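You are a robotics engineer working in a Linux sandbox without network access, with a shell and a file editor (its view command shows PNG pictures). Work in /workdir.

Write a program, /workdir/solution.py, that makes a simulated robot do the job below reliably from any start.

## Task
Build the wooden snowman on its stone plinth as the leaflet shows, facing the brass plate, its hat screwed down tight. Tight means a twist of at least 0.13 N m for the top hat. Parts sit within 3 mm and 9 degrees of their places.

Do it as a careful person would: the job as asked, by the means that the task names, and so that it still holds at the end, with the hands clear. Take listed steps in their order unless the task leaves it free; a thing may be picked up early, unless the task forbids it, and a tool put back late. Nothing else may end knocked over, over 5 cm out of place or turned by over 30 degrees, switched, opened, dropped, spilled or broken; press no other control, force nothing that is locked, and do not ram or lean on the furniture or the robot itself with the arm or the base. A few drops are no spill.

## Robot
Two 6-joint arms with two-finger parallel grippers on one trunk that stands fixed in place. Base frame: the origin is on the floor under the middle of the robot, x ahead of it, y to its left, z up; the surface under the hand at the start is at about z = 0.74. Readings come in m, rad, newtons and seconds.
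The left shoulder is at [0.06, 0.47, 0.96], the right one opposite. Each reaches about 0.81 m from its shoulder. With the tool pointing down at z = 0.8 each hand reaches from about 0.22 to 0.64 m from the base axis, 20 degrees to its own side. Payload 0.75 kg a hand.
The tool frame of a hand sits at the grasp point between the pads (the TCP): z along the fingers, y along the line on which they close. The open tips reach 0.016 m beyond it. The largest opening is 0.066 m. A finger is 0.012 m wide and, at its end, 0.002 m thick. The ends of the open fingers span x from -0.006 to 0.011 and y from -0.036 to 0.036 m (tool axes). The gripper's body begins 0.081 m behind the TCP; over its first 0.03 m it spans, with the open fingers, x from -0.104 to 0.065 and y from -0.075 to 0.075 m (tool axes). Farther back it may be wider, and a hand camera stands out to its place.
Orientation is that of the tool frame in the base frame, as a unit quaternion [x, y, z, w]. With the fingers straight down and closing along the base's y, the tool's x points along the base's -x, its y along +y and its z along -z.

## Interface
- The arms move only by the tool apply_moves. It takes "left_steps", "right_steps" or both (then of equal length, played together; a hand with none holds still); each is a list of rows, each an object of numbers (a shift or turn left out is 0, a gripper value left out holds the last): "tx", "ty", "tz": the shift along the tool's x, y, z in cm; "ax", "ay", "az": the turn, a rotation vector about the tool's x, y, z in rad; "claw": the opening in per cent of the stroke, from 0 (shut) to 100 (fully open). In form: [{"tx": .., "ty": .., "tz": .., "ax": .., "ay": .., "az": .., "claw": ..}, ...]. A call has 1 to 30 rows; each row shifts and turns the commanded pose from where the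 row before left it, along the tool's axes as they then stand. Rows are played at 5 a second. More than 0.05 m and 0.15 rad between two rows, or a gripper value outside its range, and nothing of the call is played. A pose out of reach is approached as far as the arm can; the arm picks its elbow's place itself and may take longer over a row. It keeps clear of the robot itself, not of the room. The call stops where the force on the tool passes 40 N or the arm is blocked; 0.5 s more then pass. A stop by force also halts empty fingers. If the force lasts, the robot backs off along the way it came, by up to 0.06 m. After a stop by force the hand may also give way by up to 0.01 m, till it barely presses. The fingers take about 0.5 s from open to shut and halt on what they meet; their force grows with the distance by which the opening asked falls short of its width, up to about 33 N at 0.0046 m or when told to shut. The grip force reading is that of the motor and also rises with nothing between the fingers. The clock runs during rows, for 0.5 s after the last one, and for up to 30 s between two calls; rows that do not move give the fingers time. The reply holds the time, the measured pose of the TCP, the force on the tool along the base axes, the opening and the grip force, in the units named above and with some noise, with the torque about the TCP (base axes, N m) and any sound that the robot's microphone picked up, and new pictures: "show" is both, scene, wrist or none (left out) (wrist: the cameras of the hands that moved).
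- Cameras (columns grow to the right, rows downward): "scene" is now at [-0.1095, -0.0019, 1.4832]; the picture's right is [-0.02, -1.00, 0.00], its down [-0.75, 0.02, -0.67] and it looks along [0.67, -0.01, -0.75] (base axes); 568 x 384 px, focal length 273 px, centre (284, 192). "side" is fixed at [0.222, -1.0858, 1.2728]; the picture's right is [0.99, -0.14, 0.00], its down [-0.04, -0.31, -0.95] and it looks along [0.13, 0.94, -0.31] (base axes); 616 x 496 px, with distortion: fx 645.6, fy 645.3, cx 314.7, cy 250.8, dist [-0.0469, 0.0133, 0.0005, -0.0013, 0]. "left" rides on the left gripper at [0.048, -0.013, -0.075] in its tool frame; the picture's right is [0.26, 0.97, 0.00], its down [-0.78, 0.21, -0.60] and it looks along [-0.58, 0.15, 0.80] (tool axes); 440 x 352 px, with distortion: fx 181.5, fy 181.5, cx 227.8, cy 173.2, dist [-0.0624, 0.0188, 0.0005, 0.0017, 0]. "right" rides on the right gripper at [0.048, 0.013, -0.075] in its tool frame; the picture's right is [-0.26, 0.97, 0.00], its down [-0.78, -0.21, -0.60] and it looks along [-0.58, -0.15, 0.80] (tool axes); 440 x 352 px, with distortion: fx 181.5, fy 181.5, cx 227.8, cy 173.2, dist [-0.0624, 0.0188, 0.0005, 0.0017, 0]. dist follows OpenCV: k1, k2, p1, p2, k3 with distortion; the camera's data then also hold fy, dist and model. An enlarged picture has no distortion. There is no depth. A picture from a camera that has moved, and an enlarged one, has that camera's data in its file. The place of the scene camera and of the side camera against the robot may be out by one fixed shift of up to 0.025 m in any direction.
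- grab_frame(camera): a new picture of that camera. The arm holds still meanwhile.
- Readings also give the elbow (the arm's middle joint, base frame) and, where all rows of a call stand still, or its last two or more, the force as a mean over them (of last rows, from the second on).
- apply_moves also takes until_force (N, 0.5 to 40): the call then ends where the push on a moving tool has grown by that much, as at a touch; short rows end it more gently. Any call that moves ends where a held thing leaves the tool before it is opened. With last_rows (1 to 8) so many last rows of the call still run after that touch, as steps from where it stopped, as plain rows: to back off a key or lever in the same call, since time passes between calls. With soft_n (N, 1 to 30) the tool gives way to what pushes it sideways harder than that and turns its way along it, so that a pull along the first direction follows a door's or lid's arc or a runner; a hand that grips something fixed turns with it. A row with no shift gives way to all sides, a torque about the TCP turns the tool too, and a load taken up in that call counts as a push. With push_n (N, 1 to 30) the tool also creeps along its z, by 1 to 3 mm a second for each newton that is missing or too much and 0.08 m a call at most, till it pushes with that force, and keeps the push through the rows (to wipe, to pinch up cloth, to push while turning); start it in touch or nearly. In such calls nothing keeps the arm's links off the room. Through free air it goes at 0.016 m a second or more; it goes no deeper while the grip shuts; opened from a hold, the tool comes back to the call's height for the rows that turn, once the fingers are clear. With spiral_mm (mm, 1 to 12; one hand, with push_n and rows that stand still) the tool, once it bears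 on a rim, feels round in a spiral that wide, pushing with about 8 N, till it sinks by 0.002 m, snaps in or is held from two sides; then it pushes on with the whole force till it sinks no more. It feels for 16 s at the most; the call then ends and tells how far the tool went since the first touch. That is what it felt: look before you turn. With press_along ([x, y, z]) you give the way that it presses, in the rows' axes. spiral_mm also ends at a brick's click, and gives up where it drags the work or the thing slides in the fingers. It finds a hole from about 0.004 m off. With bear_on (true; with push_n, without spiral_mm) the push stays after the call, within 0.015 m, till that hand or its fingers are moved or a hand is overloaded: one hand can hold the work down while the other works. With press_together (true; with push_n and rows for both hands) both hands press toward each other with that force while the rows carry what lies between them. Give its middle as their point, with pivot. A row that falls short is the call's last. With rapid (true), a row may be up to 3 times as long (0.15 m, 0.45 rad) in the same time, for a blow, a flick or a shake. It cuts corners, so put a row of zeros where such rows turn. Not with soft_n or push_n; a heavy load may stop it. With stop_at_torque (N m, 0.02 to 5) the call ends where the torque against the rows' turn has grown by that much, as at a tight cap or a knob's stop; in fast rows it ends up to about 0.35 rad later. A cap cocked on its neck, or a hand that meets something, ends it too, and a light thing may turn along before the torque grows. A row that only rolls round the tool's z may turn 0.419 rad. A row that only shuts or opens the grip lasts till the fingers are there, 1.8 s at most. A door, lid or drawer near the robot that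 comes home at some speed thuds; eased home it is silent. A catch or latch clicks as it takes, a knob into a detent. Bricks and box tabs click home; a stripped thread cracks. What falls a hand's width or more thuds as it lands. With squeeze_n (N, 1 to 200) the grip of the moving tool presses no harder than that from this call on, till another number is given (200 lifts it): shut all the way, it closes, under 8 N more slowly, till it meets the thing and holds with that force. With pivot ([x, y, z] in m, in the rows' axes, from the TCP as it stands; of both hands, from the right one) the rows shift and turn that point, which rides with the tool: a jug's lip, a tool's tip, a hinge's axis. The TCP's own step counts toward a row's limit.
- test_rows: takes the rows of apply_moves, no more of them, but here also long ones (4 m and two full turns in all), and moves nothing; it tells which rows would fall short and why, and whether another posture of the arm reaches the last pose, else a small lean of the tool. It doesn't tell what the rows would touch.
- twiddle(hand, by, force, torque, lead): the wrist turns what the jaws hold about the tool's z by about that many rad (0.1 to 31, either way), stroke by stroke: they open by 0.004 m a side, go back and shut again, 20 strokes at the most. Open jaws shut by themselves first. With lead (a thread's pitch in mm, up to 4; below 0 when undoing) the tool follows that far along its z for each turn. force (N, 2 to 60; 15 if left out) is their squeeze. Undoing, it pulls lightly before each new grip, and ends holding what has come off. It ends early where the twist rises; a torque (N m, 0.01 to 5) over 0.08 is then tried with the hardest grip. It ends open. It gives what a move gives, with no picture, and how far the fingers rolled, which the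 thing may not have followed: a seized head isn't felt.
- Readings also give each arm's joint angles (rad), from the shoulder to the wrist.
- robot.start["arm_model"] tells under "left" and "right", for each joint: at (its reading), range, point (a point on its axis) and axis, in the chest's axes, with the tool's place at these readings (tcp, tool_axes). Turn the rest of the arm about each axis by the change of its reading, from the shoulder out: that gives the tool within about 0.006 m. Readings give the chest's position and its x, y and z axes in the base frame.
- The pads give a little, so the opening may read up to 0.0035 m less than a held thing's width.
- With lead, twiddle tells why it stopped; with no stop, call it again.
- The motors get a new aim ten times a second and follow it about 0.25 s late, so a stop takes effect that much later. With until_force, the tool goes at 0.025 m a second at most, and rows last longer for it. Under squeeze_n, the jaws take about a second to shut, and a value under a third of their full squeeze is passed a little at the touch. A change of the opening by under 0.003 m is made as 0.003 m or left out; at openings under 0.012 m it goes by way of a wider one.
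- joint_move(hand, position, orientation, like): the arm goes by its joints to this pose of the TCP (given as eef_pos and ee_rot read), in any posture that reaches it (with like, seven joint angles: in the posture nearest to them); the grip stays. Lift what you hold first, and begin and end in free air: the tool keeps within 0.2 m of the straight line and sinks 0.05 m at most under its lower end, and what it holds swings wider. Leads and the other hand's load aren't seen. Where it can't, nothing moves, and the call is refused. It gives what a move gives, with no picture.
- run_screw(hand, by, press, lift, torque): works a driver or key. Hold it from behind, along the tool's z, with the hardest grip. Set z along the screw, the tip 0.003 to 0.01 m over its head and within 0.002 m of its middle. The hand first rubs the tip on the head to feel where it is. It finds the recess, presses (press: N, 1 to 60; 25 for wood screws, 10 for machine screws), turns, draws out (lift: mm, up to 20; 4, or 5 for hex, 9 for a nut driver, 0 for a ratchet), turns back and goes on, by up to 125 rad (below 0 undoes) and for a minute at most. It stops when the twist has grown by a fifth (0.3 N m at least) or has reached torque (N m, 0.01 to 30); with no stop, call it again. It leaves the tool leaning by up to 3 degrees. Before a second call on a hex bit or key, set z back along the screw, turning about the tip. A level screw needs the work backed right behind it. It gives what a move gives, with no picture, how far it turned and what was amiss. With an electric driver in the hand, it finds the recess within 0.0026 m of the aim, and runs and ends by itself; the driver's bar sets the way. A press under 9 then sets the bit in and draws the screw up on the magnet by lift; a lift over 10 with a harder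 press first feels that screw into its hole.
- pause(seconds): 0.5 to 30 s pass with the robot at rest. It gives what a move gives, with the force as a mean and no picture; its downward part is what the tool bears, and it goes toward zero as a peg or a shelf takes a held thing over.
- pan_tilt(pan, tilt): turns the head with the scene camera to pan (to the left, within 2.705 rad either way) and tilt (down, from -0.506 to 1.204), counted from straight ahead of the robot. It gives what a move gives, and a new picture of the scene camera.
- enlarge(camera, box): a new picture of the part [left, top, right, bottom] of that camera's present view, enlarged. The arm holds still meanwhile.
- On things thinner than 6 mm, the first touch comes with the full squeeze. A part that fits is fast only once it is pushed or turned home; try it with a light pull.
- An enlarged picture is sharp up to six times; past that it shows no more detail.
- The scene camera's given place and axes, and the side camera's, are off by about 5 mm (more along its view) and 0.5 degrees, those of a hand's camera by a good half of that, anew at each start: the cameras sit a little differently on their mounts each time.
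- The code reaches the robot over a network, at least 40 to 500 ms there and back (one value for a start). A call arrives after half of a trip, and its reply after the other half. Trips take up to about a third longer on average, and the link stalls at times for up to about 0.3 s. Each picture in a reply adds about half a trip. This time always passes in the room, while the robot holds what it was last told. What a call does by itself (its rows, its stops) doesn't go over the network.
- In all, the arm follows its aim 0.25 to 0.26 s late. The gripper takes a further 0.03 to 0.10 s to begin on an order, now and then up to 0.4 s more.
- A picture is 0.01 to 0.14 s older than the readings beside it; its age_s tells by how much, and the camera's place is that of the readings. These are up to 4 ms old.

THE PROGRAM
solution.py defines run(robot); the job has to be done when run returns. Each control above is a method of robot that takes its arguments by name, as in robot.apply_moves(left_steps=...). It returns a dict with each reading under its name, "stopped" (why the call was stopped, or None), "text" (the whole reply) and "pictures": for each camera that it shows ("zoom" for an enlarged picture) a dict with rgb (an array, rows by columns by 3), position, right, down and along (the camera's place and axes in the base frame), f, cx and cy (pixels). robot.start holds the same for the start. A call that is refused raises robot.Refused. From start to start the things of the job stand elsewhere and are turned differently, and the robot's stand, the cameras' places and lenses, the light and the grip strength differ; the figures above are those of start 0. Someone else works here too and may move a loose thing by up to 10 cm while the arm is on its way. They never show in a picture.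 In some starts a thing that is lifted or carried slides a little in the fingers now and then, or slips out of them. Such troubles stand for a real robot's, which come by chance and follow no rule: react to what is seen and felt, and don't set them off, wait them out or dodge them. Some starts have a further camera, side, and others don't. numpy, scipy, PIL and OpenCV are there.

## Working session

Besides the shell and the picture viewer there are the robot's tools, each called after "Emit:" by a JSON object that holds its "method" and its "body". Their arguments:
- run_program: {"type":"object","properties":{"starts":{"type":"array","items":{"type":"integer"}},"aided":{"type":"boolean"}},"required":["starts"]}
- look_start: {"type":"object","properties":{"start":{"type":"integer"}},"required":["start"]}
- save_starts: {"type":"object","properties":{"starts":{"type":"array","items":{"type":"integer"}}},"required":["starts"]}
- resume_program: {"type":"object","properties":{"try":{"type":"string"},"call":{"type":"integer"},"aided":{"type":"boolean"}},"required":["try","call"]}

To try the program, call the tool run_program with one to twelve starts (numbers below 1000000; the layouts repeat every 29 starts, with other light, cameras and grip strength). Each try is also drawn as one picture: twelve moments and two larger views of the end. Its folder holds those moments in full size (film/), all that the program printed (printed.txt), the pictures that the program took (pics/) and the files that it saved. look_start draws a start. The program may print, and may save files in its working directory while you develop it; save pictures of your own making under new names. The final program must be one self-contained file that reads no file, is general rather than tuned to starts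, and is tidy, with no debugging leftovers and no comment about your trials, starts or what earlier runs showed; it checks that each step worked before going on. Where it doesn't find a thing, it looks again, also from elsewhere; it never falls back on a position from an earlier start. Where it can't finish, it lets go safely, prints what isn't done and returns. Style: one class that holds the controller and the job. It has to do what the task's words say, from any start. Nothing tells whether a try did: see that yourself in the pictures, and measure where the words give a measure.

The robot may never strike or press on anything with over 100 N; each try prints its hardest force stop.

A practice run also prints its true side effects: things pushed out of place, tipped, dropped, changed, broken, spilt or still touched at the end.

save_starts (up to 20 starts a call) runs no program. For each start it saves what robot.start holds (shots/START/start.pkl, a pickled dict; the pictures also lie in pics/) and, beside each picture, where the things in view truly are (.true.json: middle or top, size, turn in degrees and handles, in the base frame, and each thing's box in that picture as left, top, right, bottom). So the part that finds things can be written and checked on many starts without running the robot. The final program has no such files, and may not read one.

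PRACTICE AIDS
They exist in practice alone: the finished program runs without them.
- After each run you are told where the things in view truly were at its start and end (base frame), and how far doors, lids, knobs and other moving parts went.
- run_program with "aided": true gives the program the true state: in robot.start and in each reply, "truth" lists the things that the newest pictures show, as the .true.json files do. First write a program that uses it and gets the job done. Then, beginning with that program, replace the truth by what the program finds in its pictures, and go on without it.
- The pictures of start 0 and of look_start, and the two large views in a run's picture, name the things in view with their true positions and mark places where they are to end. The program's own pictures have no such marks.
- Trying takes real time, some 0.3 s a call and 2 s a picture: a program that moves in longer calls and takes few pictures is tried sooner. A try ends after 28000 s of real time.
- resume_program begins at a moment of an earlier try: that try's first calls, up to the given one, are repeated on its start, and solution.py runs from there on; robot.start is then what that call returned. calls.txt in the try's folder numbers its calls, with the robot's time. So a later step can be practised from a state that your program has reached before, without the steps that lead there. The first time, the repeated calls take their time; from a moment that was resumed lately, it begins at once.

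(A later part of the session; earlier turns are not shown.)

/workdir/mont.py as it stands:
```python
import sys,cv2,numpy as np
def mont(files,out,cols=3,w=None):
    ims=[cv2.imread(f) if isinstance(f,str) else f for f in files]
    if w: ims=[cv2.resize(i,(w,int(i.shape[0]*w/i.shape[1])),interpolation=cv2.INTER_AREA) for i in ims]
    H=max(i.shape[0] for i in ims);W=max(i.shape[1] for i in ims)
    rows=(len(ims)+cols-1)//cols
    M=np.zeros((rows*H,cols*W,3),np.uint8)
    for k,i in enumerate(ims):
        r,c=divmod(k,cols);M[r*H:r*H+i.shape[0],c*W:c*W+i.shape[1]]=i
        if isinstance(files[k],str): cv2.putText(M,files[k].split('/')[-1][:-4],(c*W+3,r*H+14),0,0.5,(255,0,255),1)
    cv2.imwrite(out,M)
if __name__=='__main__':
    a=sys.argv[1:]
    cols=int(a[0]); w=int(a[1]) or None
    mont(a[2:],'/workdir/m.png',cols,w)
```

```bash
cd /workdir; cat > tw.sh <<'EOF'
#!/bin/bash
for d in "$@"; do echo "## $d"; grep -e STROKE -e '   twist' -e '^hat ' -e '   rise' -e afresh $d/log.txt | awk '/STROKE/{f=1; print; next} !f{next} /twist/{printf "%.2f ",$2; next} /rise/{printf "RISE %.2f ",$2; next} /^hat/{gsub(/[\[\]]/," "); print "| h",$7, "tilt",$2,$3; next} {print}'; done
EOF
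chmod +x tw.sh; ./tw.sh runs/039_start34 runs/039_start30 runs/039_start43 runs/039_start40 runs/038_start* runs/036_start* | cut -c1-150; sed -n 845,868p runs/039_start34/log.txt | cut -c1-420
```

```text
## runs/039_start34
STROKE 0.6598307418455254 left 0.0 5.497787143782138
0.04 0.08 0.05 0.11 | h 5.04 tilt -0.24 -0.1
0.04 0.04 0.08 -0.01 | h 4.75 tilt -0.27 -0.01
0.04 0.10 0.05 0.06 | h 4.23 tilt -0.22 0.1
0.01 0.02 0.11 0.09 | h 3.81 tilt -0.21 0.17
0.04 0.02 0.16 0.23 | h 3.03 tilt -0.19 0.21
0.15 0.18 0.19 0.27 | h 2.66 tilt -0.17 0.25
0.22 0.18 0.34 0.20 | h 2.63 tilt -0.13 0.21
0.23 0.33 Starting afresh: the left arm was stopped: stopped in row 14 (left hand): the held thing left the tool; the commanded pose is now the measur
STROKE 0.9552399283547477 left 0.0 5.497787143782138
0.09 0.17 0.17 0.26 | h 2.76 tilt 0.02 0.14
0.15 0.17 0.14 0.18 | h 2.23 tilt 0.01 0.1
0.11 0.21 0.03 0.25 | h 1.86 tilt 0.06 0.04
0.15 0.21 0.06 0.27 | h 1.7 tilt 0.09 -0.01
0.17 0.26 0.15 0.24 RISE 0.41 | h 0.73 tilt 0.18 0.04
## runs/039_start30
STROKE 0.7203807972312646 right 0.0 5.497787143782138
0.06 0.04 0.08 0.08 | h 4.04 tilt 0.29 0.39
0.09 0.07 0.07 0.05 | h 3.24 tilt 0.32 0.38
0.04 0.06 0.07 0.07 | h 2.49 tilt 0.33 0.34
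0.00 0.10 0.07 0.10 | h 1.6 tilt 0.31 0.32
0.08 0.07 0.18 0.22 RISE 0.22 | h 0.84 tilt 0.27 0.25
## runs/039_start43
STROKE 1.43032261069119 left 0.0 5.497787143782138
0.05 0.07 0.03 0.06 | h 3.45 tilt -0.13 -0.04
0.06 0.09 0.07 0.07 | h 2.53 tilt -0.17 0.04
0.02 0.06 0.09 0.05 | h 1.67 tilt -0.16 0.1
0.05 0.03 0.07 0.07 | h 0.79 tilt -0.15 0.21
0.07 0.10 0.06 0.32 RISE 0.37 | h -0.06 tilt -0.01 0.26
## runs/039_start40
STROKE 4.074316227640171 left 19.999999999999993 1.5707963267948966
0.00 | h 4.49 tilt 0.15 0.6
-0.04 | h 4.16 tilt 0.26 0.61
-0.01 | h 3.79 tilt 0.37 0.6
-0.02 | h 3.5 tilt 0.4 0.6
-0.07 | h 3.24 tilt 0.4 0.57
-0.03 | h 2.92 tilt 0.38 0.55
-0.05 | h 2.62 tilt 0.38 0.48
-0.04 | h 2.35 tilt 0.35 0.44
-0.07 | h 2.09 tilt 0.32 0.39
-0.04 | h 1.91 tilt 0.29 0.38
-0.08 | h 1.56 tilt 0.34 0.35
-0.08 | h 1.33 tilt 0.28 0.34
-0.09 | h 1.14 tilt 0.22 0.32
-0.08 | h 0.88 tilt 0.19 0.24
-0.08 | h 0.53 tilt 0.18 0.27
-0.03 | h 0.34 tilt 0.19 0.29
0.06 | h 0.12 tilt 0.17 0.29
0.01 | h -0.13 tilt 0.14 0.27
0.14 RISE 0.39 | h 0.25 tilt 0.15 0.21
Starting afresh: the broom does not go in.
Starting afresh: the broom is not where it was.
Starting afresh: the broom is not where it was.
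Starting afresh: the broom is not where it was.
Starting afresh: the broom is not where it was.
Starting afresh: the broom is not where it was.
Starting afresh: the broom lies otherwise than it did.
Starting afresh: the broom lies otherwise than it did.
## runs/038_start30
## runs/038_start32
STROKE 0.75408065830671 left 0.0 5.497787143782138
0.06 0.03 0.09 0.11 | h 3.43 tilt 0.02 0.32
0.07 0.11 0.04 0.06 | h 3.07 tilt 0.04 0.32
0.13 0.04 0.06 0.06 | h 2.47 tilt 0.04 0.32
0.03 0.08 0.10 0.12 | h 1.76 tilt 0.04 0.29
0.05 0.03 0.14 0.19 | h 0.86 tilt 0.05 0.23
0.23 RISE 0.50 | h 0.19 tilt 0.06 0.15
## runs/038_start40
## runs/038_start43
STROKE 1.4958866619317353 left 0.0 5.497787143782138
0.06 0.06 0.08 0.05 | h 3.97 tilt -0.06 -0.01
0.01 0.07 0.05 0.04 | h 3.27 tilt -0.11 0.12
0.08 0.04 0.07 0.03 | h 2.33 tilt -0.23 0.21
0.08 0.09 0.06 0.08 | h 1.29 tilt -0.28 0.41
0.07 0.02 0.14 0.13 | h 0.59 tilt -0.3 0.45
0.18 RISE 0.37 | h 0.39 tilt -0.33 0.43
Starting afresh: the broom does not go in.
Starting afresh: the broom does not go in.
Starting afresh: the broom is not where it was.
Starting afresh: the broom is not where it was.
Starting afresh: the broom lies otherwise than it did.
Starting afresh: the broom lies otherwise than it did.
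Starting afresh: the broom is not where it was.
Starting afresh: the broom lies otherwise than it did.
Starting afresh: the broom lies otherwise than it did.
Starting afresh: no grip for the broom.
Starting afresh: no grip for the broom.
## runs/036_start30
## runs/036_start36
STROKE 2.345340473738939 left 0.0 5.497787143782138
0.08 0.07 0.05 0.08 | h 4.6 tilt 0.01 0.09
0.05 0.03 0.05 0.07 | h 4.43 tilt -0.01 0.12
0.03 0.05 0.06 0.10 | h 3.81 tilt -0.02 0.14
0.03 0.06 0.03 0.00 | h 3.09 tilt 0.01 0.2
0.07 0.05 0.12 0.21 RISE 0.07 RISE 0.10 RISE 0.07 RISE 0.07 RISE 0.09 RISE 0.13 RISE 0.13 RISE 0.17 RISE 0.07 RISE 0.03 | h 2.28 tilt 0.03 0.25
0.13 Starting afresh: the left arm was stopped: stopped in row 8 (left hand): the held thing left the tool; the commanded pose is now the measured one
STROKE 2.699079397502442 left 10.000000000000012 2.356194490192345
0.15 0.08 | h 1.13 tilt -0.06 0.01
0.11 0.04 | h 1.03 tilt -0.1 -0.02
0.10 0.17 | h 0.88 tilt -0.07 -0.04
0.05 0.17 RISE 0.11 RISE 0.10 RISE 0.01 | h 0.66 tilt -0.1 -0.04
Starting afresh: the fingers do not get around the hat.
STROKE 2.582459456113688 left 4.999999999999992 2.356194490192345
0.10 0.18 RISE -0.00 RISE -0.01 | h 0.5 tilt -0.12 -0.01
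0.13 0.17 RISE 0.05 RISE 0.10 RISE 0.10 RISE 0.10 RISE 0.13 RISE 0.15 RISE 0.15 RISE 0.18 RISE -0.01 | h -0.1 tilt -0.14 0.02
0.17 0.23 RISE 0.08 RISE 0.02 | h 0.01 tilt -0.16 0.04
0.21 RISE 0.10 RISE -0.02 | h -0.02 tilt -0.14 0.08
0.21 RISE 0.07 RISE 0.09 RISE 0.06 RISE 0.08 RISE 0.09 RISE 0.12 RISE 0.09 RISE 0.11 RISE 0.14 RISE -0.06 | h -0.02 tilt -0.16 0.08
0.19 Starting afresh: the left arm was stopped: stopped in row 10 (left hand): the force on the tool passed its limit at 40 N (the readings are from a
STROKE 2.6210848437058845 left 4.999999999999992 2.356194490192345
0.24 RISE 0.10 RISE 0.07 RISE 0.10 RISE 0.08 RISE 0.09 RISE 0.05 | h -0.09 tilt -0.16 0.11
0.18 0.01 RISE -0.06 RISE -0.06 | h -0.02 tilt -0.15 0.13
Starting afresh: the fingers do not get around the hat.
Starting afresh: the left arm was stopped: stopped in row 3 (left hand): the force on the tool passed its limit at 40 N (the readings are from after t
STROKE 2.902820486620469 left 10.000000000000012 2.0943951023931953
0.25 RISE 0.21 ## runs/036_start40
STROKE 3.709506504111997 left 14.999999999999996 1.5707963267948966
0.02 | h 4.48 tilt -0.34 0.49
-0.01 | h 4.01 tilt -0.18 0.58
-0.10 | h 3.46 tilt 0.05 0.67
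-0.02 | h 3.21 tilt 0.11 0.66
0.02 | h 3.03 tilt 0.16 0.62
-0.05 | h 2.75 tilt 0.16 0.61
0.01 | h 2.47 tilt 0.16 0.56
-0.04 | h 2.19 tilt 0.18 0.51
-0.04 | h 1.99 tilt 0.17 0.47
0.00 | h 1.79 tilt 0.15 0.44
0.01 | h 1.66 tilt 0.17 0.44
0.02 | h 1.37 tilt 0.19 0.44
-0.03 | h 1.17 tilt 0.17 0.41
-0.03 | h 0.93 tilt 0.17 0.4
-0.02 | h 0.7 tilt 0.16 0.41
0.01 RISE -0.07 RISE 0.01 | h 0.43 tilt 0.16 0.41
-0.04 RISE -0.01 RISE -0.01 | h 0.21 tilt 0.19 0.41
-0.08 RISE -0.01 RISE -0.03 | h -0.03 tilt 0.18 0.41
-0.01 RISE -0.04 RISE -0.04 | h -0.28 tilt 0.22 0.37
0.28 RISE 0.14 RISE 0.12 RISE 0.12 RISE 0.10 RISE 0.17 RISE 0.16 RISE 0.14 RISE 0.15 RISE 0.15 RISE 0.11 | h -0.29 tilt 0.26 0.29
0.27 RISE 0.18 RISE 0.20 Starting afresh: the broom does not go in.
Starting afresh: the broom does not go in.
Starting afresh: the broom is not where it was.
Starting afresh: the broom is not where it was.
Starting afresh: the broom is not where it was.
Starting afresh: the broom is not where it was.
Starting afresh: the broom is not where it was.
Starting afresh: the broom is not where it was.
## runs/036_start41
STROKE 0.5714285714285714 left 0.0 5.497787143782138
-0.02 0.05 0.02 0.05 | h 3.55 tilt 0.34 0.38
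0.02 0.02 0.11 0.02 | h 2.72 tilt 0.29 0.39
0.07 0.03 0.06 0.00 | h 1.9 tilt 0.21 0.38
0.09 0.09 0.03 0.06 | h 1.1 tilt 0.13 0.39
0.03 0.08 0.04 0.12 | h 0.02 tilt 0.06 0.41
0.17 RISE 0.10 RISE 0.15 RISE 0.21 Starting afresh: the broom does not go in.
Starting afresh: the broom does not go in.
Starting afresh: the broom does not go in.
Starting afresh: the broom does not go in.
Starting afresh: the broom does not go in.
Starting afresh: the broom is not where it was.
hat [-0.13  0.21 -0.    0.03  0.16  2.63]
   joints off [ 2  5  1 -2 -7  7] rows 1 lags [[-1, -3, 2, 0, 2, 2], [-2, -3, 4, 2, -2, -3]]
  [310 c781] block:42/0.76 plinth:98/0.68 largeb:18/0.94 button:15/0.27 leftar:72/0.94 earmuf:22/0.91 hat:83/0.88 [ 0.41  0.19 -0.71 -0.14 -5.34  0.38]
   joints off [ 2 -2 -1 -1 -1  0] rows 1 lags [[-1, -3, 2, 1, 3, 2], [-2, -3, 4, 2, -2, -3]]
  [311 c783] block:40/0.80 plinth:94/0.63 largeb:19/0.89 button:15/0.47 leftar:63/0.94 earmuf:19/0.95 hat:77/0.87 [-0.   -0.01 -0.01  0.33  0.09 -0.08]
   joints off [-1 -3  9  3 -7 -6] rows 1 lags [[-1, -2, -1, 0, 3, 2], [-2, -3, 4, 2, -2, -1]]
  [312 c785] block:36/0.83 plinth:96/0.59 largeb:19/0.95 button:14/0.50 leftar:73/0.90 earmuf:19/0.89 hat:81/0.86 [-0.01 -0.08  0.02 -0.17  0.08  0.01]
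   joints off [ 2  3  0 -1  4  9] rows 1 lags [[-2, -3, -1, 0, 2, -1], [-2, -3, 4, 2, -2, -1]]
  [313 c787] block:38/0.82 plinth:97/0.58 largeb:20/0.95 button:13/0.38 leftar:73/0.95 earmuf:20/0.95 hat:85/0.87 [-0.01 -0.   -0.05  0.24 -0.03  0.04]
take off 3 [0.12 0.39 0.46] [ 0.34 -0.88 -1.68]
width 0.0285 0.0305
   twist 0.2278069979530975 0.08
   twist 0.33227480457102937 0.08
  REPLY 791 apply_moves time: 1178.0 | left_eef_pos: [0.4158, 0.1432, 0.9482] | left_ee_rot: [0.825, 0.566, -0.003, 0.009] | left_force: [6.8, -0.8, 5.2] | left_wrist_torque: [0.41, 0.08, -0.02] | left_grip_width: 0.0 | left_gripper_force: 25.8 | left_joint angles: [0.738, 0.454, 0.0, 1.302, 0.01, 1.368, -1.204] | left_elbow: [0.1969, 0.345, 1.2031] | right_eef_pos: [0.3759, -0.4698, 1.1484] | right_ee_rot: [-0.001, 
Starting afresh: the left arm was stopped: stopped in row 14 (left hand): the held thing left the tool; the commanded pose is now the measured one.

   joints off [  7 -10   3   5  -2   1] rows 6 lags [[-4, -3, -1, 0, 2, -1], [-2, 0, 3, 2, -2, -2]]
   joints off [ -8  -6   4  17   5 -10] rows 22 lags [[-4, -3, -2, 0, 1, 2], [0, 2, 3, -1, -2, -2]]
      refind plinth -68.7 -49.2 [ 0.    0.   -7.57  7.49  0.  ] True
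  [314 c804] block:313/0.98 leafle:220/0.86 plinth:329/0.26 [-0.01  0.   -0.02  0.18  0.02 -0.02]
  [315 c804] block:313/0.97 leafle:227/0.84 [-0.01  0.   -0.02  0.18  0.02 -0.02]
seek plinth [0.91]
MISFIT hat [-0.04  0.14 -0.    0.04  0.17  0.  ]
STROKE 0.9552399283547477 left 0.0 5.497787143782138
```

```bash
cd /workdir; ls runs/039_start34 | head -40; grep -n MISFIT runs/039_start34/log.txt | cut -c1-110 | head -60; python3 mont.py 3 620 runs/039_start34/ov/{289,292,305,308,313,333}.jpg
```

```text
calls.txt
film
film.png
log.txt
ov
pics
printed.txt
solution.py
st
state_broom_c932.pkl
state_buttoned_ball_c340.pkl
state_earmuffs_c612.pkl
state_hat_c875.pkl
state_head_c415.pkl
state_large_ball_c304.pkl
state_left_arm_c516.pkl
state_nose_c459.pkl
state_prep_c29.pkl
state_right_arm_c562.pkl
state_scarf_c378.pkl
state_tree_c1009.pkl
state_trouble_c100.pkl
state_trouble_c184.pkl
state_trouble_c210.pkl
state_trouble_c643.pkl
state_trouble_c791.pkl
299:MISFIT large ball [ 0.1   0.1   0.28  0.14 -0.06  0.45]
342:MISFIT buttoned ball [-0.1  -0.04 -0.12 -0.03 -0.05  0.54]
394:MISFIT scarf [-0.02 -0.08 -3.09  0.09  0.17  0.91]
437:MISFIT head [0.38 0.2  0.14 0.07 0.03 0.84]
487:MISFIT nose [ 2.51  1.77  0.   -1.06  0.44 -1.33]
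556:MISFIT left arm [-0.44  3.21 -2.13 -0.97  0.3   1.01]
618:MISFIT right arm [ 0.69 -2.69  1.22  1.1  -0.14  0.56]
674:MISFIT earmuffs [ 0.1   0.1   0.83 -0.01 -0.02  1.06]
760:MISFIT hat [-0.18 -0.16 -0.    0.04  0.09  0.5 ]
867:MISFIT hat [-0.04  0.14 -0.    0.04  0.17  0.  ]
940:MISFIT hat [0.18 0.04 0.   0.04 0.32 0.73]
1002:MISFIT broom [-0.12 -0.14  0.   -0.01  0.01 -0.25]
1097:MISFIT tree [-0.12  0.04 -0.    0.01 -0.01  1.22]
1102:MISFIT left arm [ -1.22   3.5  -13.    -0.7   -0.21   1.36]
1104:MISFIT left arm [ -1.22   3.5  -13.    -0.7   -0.21   1.36]
1125:MISFIT left arm [-0.22  3.49  0.28 -0.38 -0.21  1.52]
1130:MISFIT left arm [-0.28  3.24  3.13 -0.47 -0.2   1.28]
1137:MISFIT right arm [-2.41 -3.43 12.2   0.77 -0.06  0.9 ]
1139:MISFIT right arm [-2.41 -3.43 12.2   0.77 -0.06  0.9 ]
1170:MISFIT right arm [ 0.23 -2.37  2.28  0.59 -0.24 -0.46]
1175:MISFIT right arm [ 0.22 -3.15  4.49  0.5  -0.25  0.23]
1177:MISFIT right arm [ 0.22 -3.15  4.49  0.5  -0.25  0.23]
1210:MISFIT right arm [-0.32 -2.3   1.04  0.64 -0.12 -0.69]
1215:MISFIT right arm [-0.46 -3.27  7.73  0.51 -0.12  0.18]
1217:MISFIT right arm [-0.46 -3.27  7.73  0.51 -0.12  0.18]
1233:MISFIT right arm [ 0.12 -2.6   0.94  0.6  -0.24 -0.08]
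1238:MISFIT right arm [ 0.11 -3.1   1.8   0.55 -0.24  0.27]
1240:MISFIT large ball [ 0.03 -0.07  0.97  0.38 -0.07  0.35]
1242:MISFIT buttoned ball [ 0.27  0.27 -0.07 -0.2  -0.24  0.35]
1244:MISFIT scarf [-0.32  0.28 -1.3   0.31  0.02  0.35]
1246:MISFIT head [-0.18 -0.61 -0.86 -0.08 -0.02  0.52]
1248:MISFIT nose [ 5.27  3.7  -0.   -1.2   0.54 -0.6 ]
1250:MISFIT left arm [ 0.09  3.    3.1  -0.68 -0.3   0.93]
1252:MISFIT right arm [ 0.11 -3.1   1.8   0.55 -0.24  0.27]
1254:MISFIT earmuffs [ 0.22 -0.68 -2.43  1.   -0.16  0.53]
1256:MISFIT hat [ 0.83 -0.68 -0.   -0.49  0.06  0.23]
1258:MISFIT tree [ 0.03 -0.21  0.    0.11  0.2   1.08]
1260:MISFIT broom [ 0.2  -0.38  0.    0.04 -0.25  0.36]
1262:MISFIT large ball [ 0.03 -0.07  0.97  0.38 -0.07  0.35]
1263:MISFIT buttoned ball [ 0.27  0.27 -0.07 -0.2  -0.24  0.35]
1264:MISFIT scarf [-0.32  0.28 -1.3   0.31  0.02  0.35]
1265:MISFIT head [-0.18 -0.61 -0.86 -0.08 -0.02  0.52]
1266:MISFIT nose [ 5.27  3.7  -0.   -1.2   0.54 -0.6 ]
1267:MISFIT left arm [ 0.09  3.    3.1  -0.68 -0.3   0.93]
1268:MISFIT right arm [ 0.11 -3.1   1.8   0.55 -0.24  0.27]
1269:MISFIT earmuffs [ 0.22 -0.68 -2.43  1.   -0.16  0.53]
1270:MISFIT hat [ 0.83 -0.68 -0.   -0.49  0.06  0.23]
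1271:MISFIT tree [ 0.03 -0.21  0.    0.11  0.2   1.08]
1272:MISFIT broom [ 0.2  -0.38  0.    0.04 -0.25  0.36]
1274:MISFIT large ball [ 0.03 -0.07  0.97  0.38 -0.07  0.35]
1275:MISFIT buttoned ball [ 0.27  0.27 -0.07 -0.2  -0.24  0.35]
1276:MISFIT scarf [-0.32  0.28 -1.3   0.31  0.02  0.35]
1277:MISFIT head [-0.18 -0.61 -0.86 -0.08 -0.02  0.52]
1278:MISFIT nose [ 5.27  3.7  -0.   -1.2   0.54 -0.6 ]
1279:MISFIT left arm [ 0.09  3.    3.1  -0.68 -0.3   0.93]
1280:MISFIT right arm [ 0.11 -3.1   1.8   0.55 -0.24  0.27]
1281:MISFIT earmuffs [ 0.22 -0.68 -2.43  1.   -0.16  0.53]
1282:MISFIT hat [ 0.83 -0.68 -0.   -0.49  0.06  0.23]
1283:MISFIT tree [ 0.03 -0.21  0.    0.11  0.2   1.08]
1284:MISFIT broom [ 0.2  -0.38  0.    0.04 -0.25  0.36]
```

View /workdir/m.png

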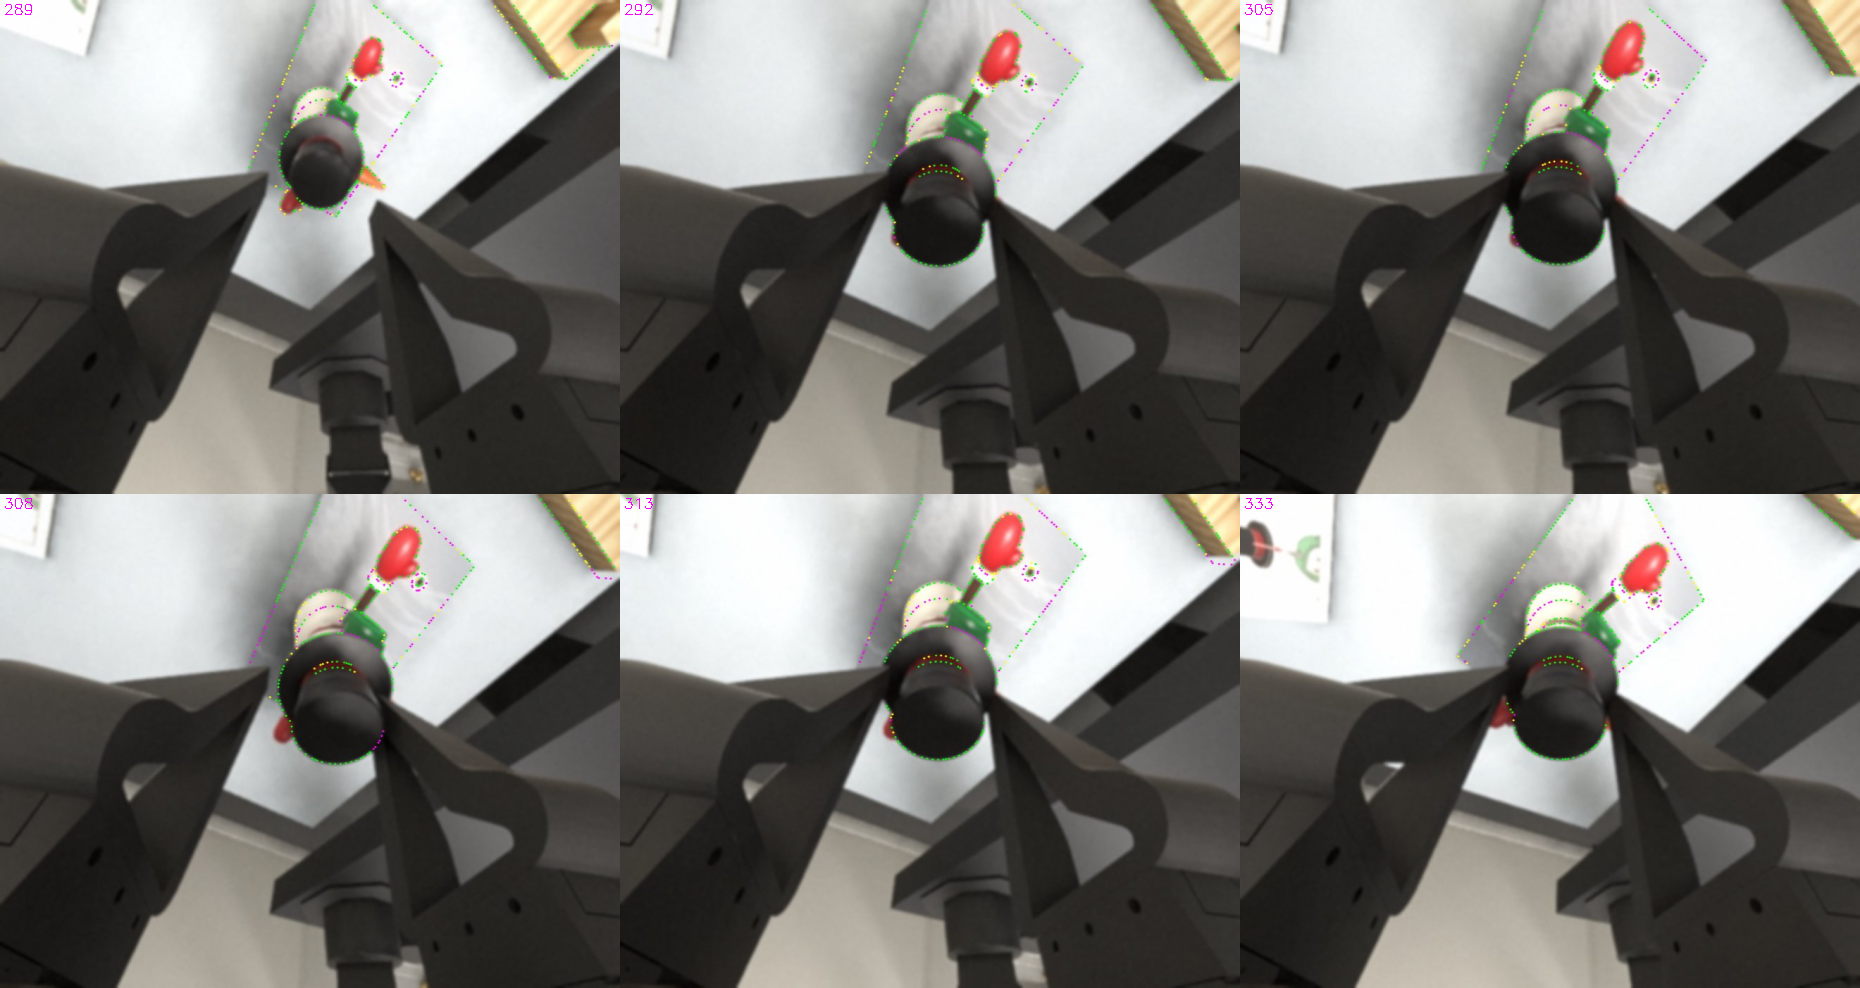

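```bash
cd /workdir; grep -h TRIAL runs/04[0-2]*/log.txt | cut -c1-170; grep -h -e "MISFIT .* arm" runs/039_start30/log.txt runs/039_start43/log.txt runs/039_start40/log.txt runs/038_start32/log.txt | cut -c1-90 | uniq
```

```text
TRIAL failed the right arm is not where it was
TRIAL left arm 0 0 False 1 est 2 true 7.0 -> gripped 9.0 closing [-0.3  1.  -0. ] held 3.0 open 2.0 off 2.0 +30s 2.0
TRIAL failed the right arm is not where it was
TRIAL left arm 0 0 False 1 est -0 true 2.0 -> gripped 4.0 closing [-0.3  1.   0. ] held 6.0 open 6.0 off 6.0 +30s 6.0
TRIAL right arm 0 3 False 1 est -13 true -24.0 -> gripped -25.0 closing [ 0.7 -0.7 -0. ] held -5.0 open -8.0 off -8.0 +30s -8.0
TRIAL left arm 0 3 False 1 est 1 true 6.0 -> gripped 5.0 closing [-0.3  1.  -0. ] held 2.0 open 1.0 off 1.0 +30s 1.0
TRIAL right arm 0 3 False 1 est -5 true -11.0 -> gripped -11.0 closing [ 0.7 -0.7 -0. ] held -5.0 open -8.0 off -8.0 +30s -8.0
TRIAL left arm 0 3 False 1 est -1 true -1.0 -> gripped 2.0 closing [-0.3  1.   0. ] held 1.0 open 1.0 off 1.0 +30s 1.0
TRIAL right arm 0 5 False 1 est -5 true -14.0 -> gripped -13.0 closing [ 0.7 -0.7 -0. ] held -5.0 open -6.0 off -6.0 +30s -6.0
TRIAL left arm 0 5 False 1 est -0 true 0.0 -> gripped -1.0 closing [-0.9  0.5  0. ] held 5.0 open 5.0 off 5.0 +30s 5.0
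TRIAL right arm 8 3 False 1 est -2 true -8.0 -> gripped -8.0 closing [ 0.5 -0.9  0. ] held 12.0 open 16.0 off 17.0 +30s 17.0
TRIAL left arm 8 3 False 1 est 3 true 7.0 -> gripped 8.0 closing [-0.3  1.  -0. ] held 21.0 open 23.0 off 24.0 +30s 24.0
TRIAL right arm -8 3 False 1 est 11 true 23.0 -> gripped 22.0 closing [ 0.5 -0.9  0. ] held -22.0 open -23.0 off -24.0 +30s -24.0
TRIAL left arm -8 3 False 1 est 12 true 24.0 -> gripped 25.0 closing [-0.5  0.9 -0. ] held -17.0 open -19.0 off -19.0 +30s -19.0
TRIAL right arm 20 3 False 1 est -10 true -24.0 -> gripped -25.0 closing [ 0.7 -0.7  0. ] held 33.0 open 32.0 off 31.0 +30s 31.0
TRIAL left arm 20 3 False 1 est -12 true -25.0 -> gripped -26.0 closing [-0.5  0.9  0. ] held 34.0 open 33.0 off 32.0 +30s 32.0
TRIAL right arm 0 3 True 7 est 13 true 25.0 -> gripped 17.0 closing [ 0.5 -0.9  0. ] held -9.0 open -13.0 off -14.0 +30s -14.0
TRIAL left arm 0 3 True 7 est 12 true 26.0 -> gripped 27.0 closing [-0.2  1.   0. ] held 7.0 open -3.0 off -3.0 +30s -3.0
MISFIT left arm [ 0.76  3.28  0.56 -0.68  0.23  0.55]
MISFIT right arm [-0.83 -3.   -0.31  0.48  0.49  1.24]
MISFIT left arm [ 1.53  3.56 10.1  -0.7   0.2   1.01]
MISFIT left arm [ 2.53  3.46 -2.75 -0.51  0.    0.54]
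MISFIT left arm [ 2.63  3.34 -3.21 -0.55 -0.03  0.65]
MISFIT right arm [ -0.36  -3.61 -14.63   0.62   0.55   1.09]
MISFIT right arm [-0.08 -2.93 -0.3   0.47  0.43  1.38]
MISFIT right arm [ 0.37 -2.99 -0.32  0.46  0.38  1.36]
MISFIT left arm [ 0.89  3.11 -1.85 -0.59  0.35  0.68]
MISFIT right arm [ 0.37 -2.99 -0.32  0.46  0.38  1.36]
MISFIT left arm [ 0.89  3.11 -1.85 -0.59  0.35  0.68]
MISFIT right arm [ 0.37 -2.99 -0.32  0.46  0.38  1.36]
MISFIT left arm [ 0.89  3.11 -1.85 -0.59  0.35  0.68]
MISFIT right arm [ 0.37 -2.99 -0.32  0.46  0.38  1.36]
MISFIT left arm [ 0.47  2.88 -0.36 -0.78  0.11 -1.02]
MISFIT right arm [ 0.49 -3.11  0.15  0.51 -0.14  1.26]
MISFIT left arm [ -1.81   3.54 -11.95  -0.71  -0.08   1.19]
MISFIT left arm [ 0.16  3.21  1.96 -0.62 -0.08  0.65]
MISFIT left arm [ 0.12  3.2   0.74 -0.59 -0.09  0.64]
MISFIT right arm [-0.6  -3.58 11.72  0.7   0.06  1.26]
MISFIT right arm [-0.72 -3.23  0.03  0.53  0.07  1.29]
MISFIT right arm [-0.81 -3.13 -1.16  0.59  0.09  1.29]
MISFIT left arm [ 0.82  3.16  0.41 -0.62 -0.18  0.5 ]
MISFIT right arm [-0.81 -3.13 -1.16  0.59  0.09  1.29]
MISFIT left arm [ 0.82  3.16  0.41 -0.62 -0.18  0.5 ]
MISFIT right arm [-0.81 -3.13 -1.16  0.59  0.09  1.29]
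MISFIT left arm [ 0.82  3.16  0.41 -0.62 -0.18  0.5 ]
MISFIT right arm [-0.81 -3.13 -1.16  0.59  0.09  1.29]
MISFIT left arm [-0.25  3.05  1.52 -0.59  0.31  1.17]
MISFIT right arm [ 0.78 -3.19 -0.55  0.99 -0.08  0.8 ]
MISFIT left arm [ 0.11  3.7   4.69 -1.01  0.72  0.92]
MISFIT right arm [ 1.19 -3.28 -7.54  0.89 -0.07  0.95]
MISFIT left arm [ 0.11  3.7   4.69 -1.01  0.72  0.92]
MISFIT right arm [ 1.19 -3.28 -7.54  0.89 -0.07  0.95]
MISFIT left arm [-0.11  2.73  0.63 -0.72 -0.02 -0.03]
MISFIT right arm [ 1.07 -3.06  0.6   0.75 -0.46  0.68]
MISFIT left arm [ 0.17  3.68 10.17 -0.45 -0.17  1.13]
MISFIT left arm [ 1.36  3.4   4.68 -0.43 -0.19  1.41]
MISFIT left arm [ 1.04  3.27  4.61 -0.43 -0.1   1.28]
MISFIT left arm [ 0.27  3.19  0.5  -0.49  0.03  1.16]
MISFIT left arm [ 0.33  3.26 -0.71 -0.44 -0.    1.15]
MISFIT right arm [ 0.25 -3.58 12.05  0.56 -0.19  0.9 ]
MISFIT right arm [-0.58 -3.37 -1.85  0.65  0.07  1.02]
MISFIT right arm [-0.87 -3.3  -1.65  0.65  0.05  0.94]
MISFIT left arm [ 0.68  3.25 -1.28 -0.44 -0.14  1.02]
MISFIT right arm [-0.87 -3.3  -1.65  0.65  0.05  0.94]
MISFIT left arm [ 0.68  3.25 -1.28 -0.44 -0.14  1.02]
MISFIT right arm [-0.87 -3.3  -1.65  0.65  0.05  0.94]
```

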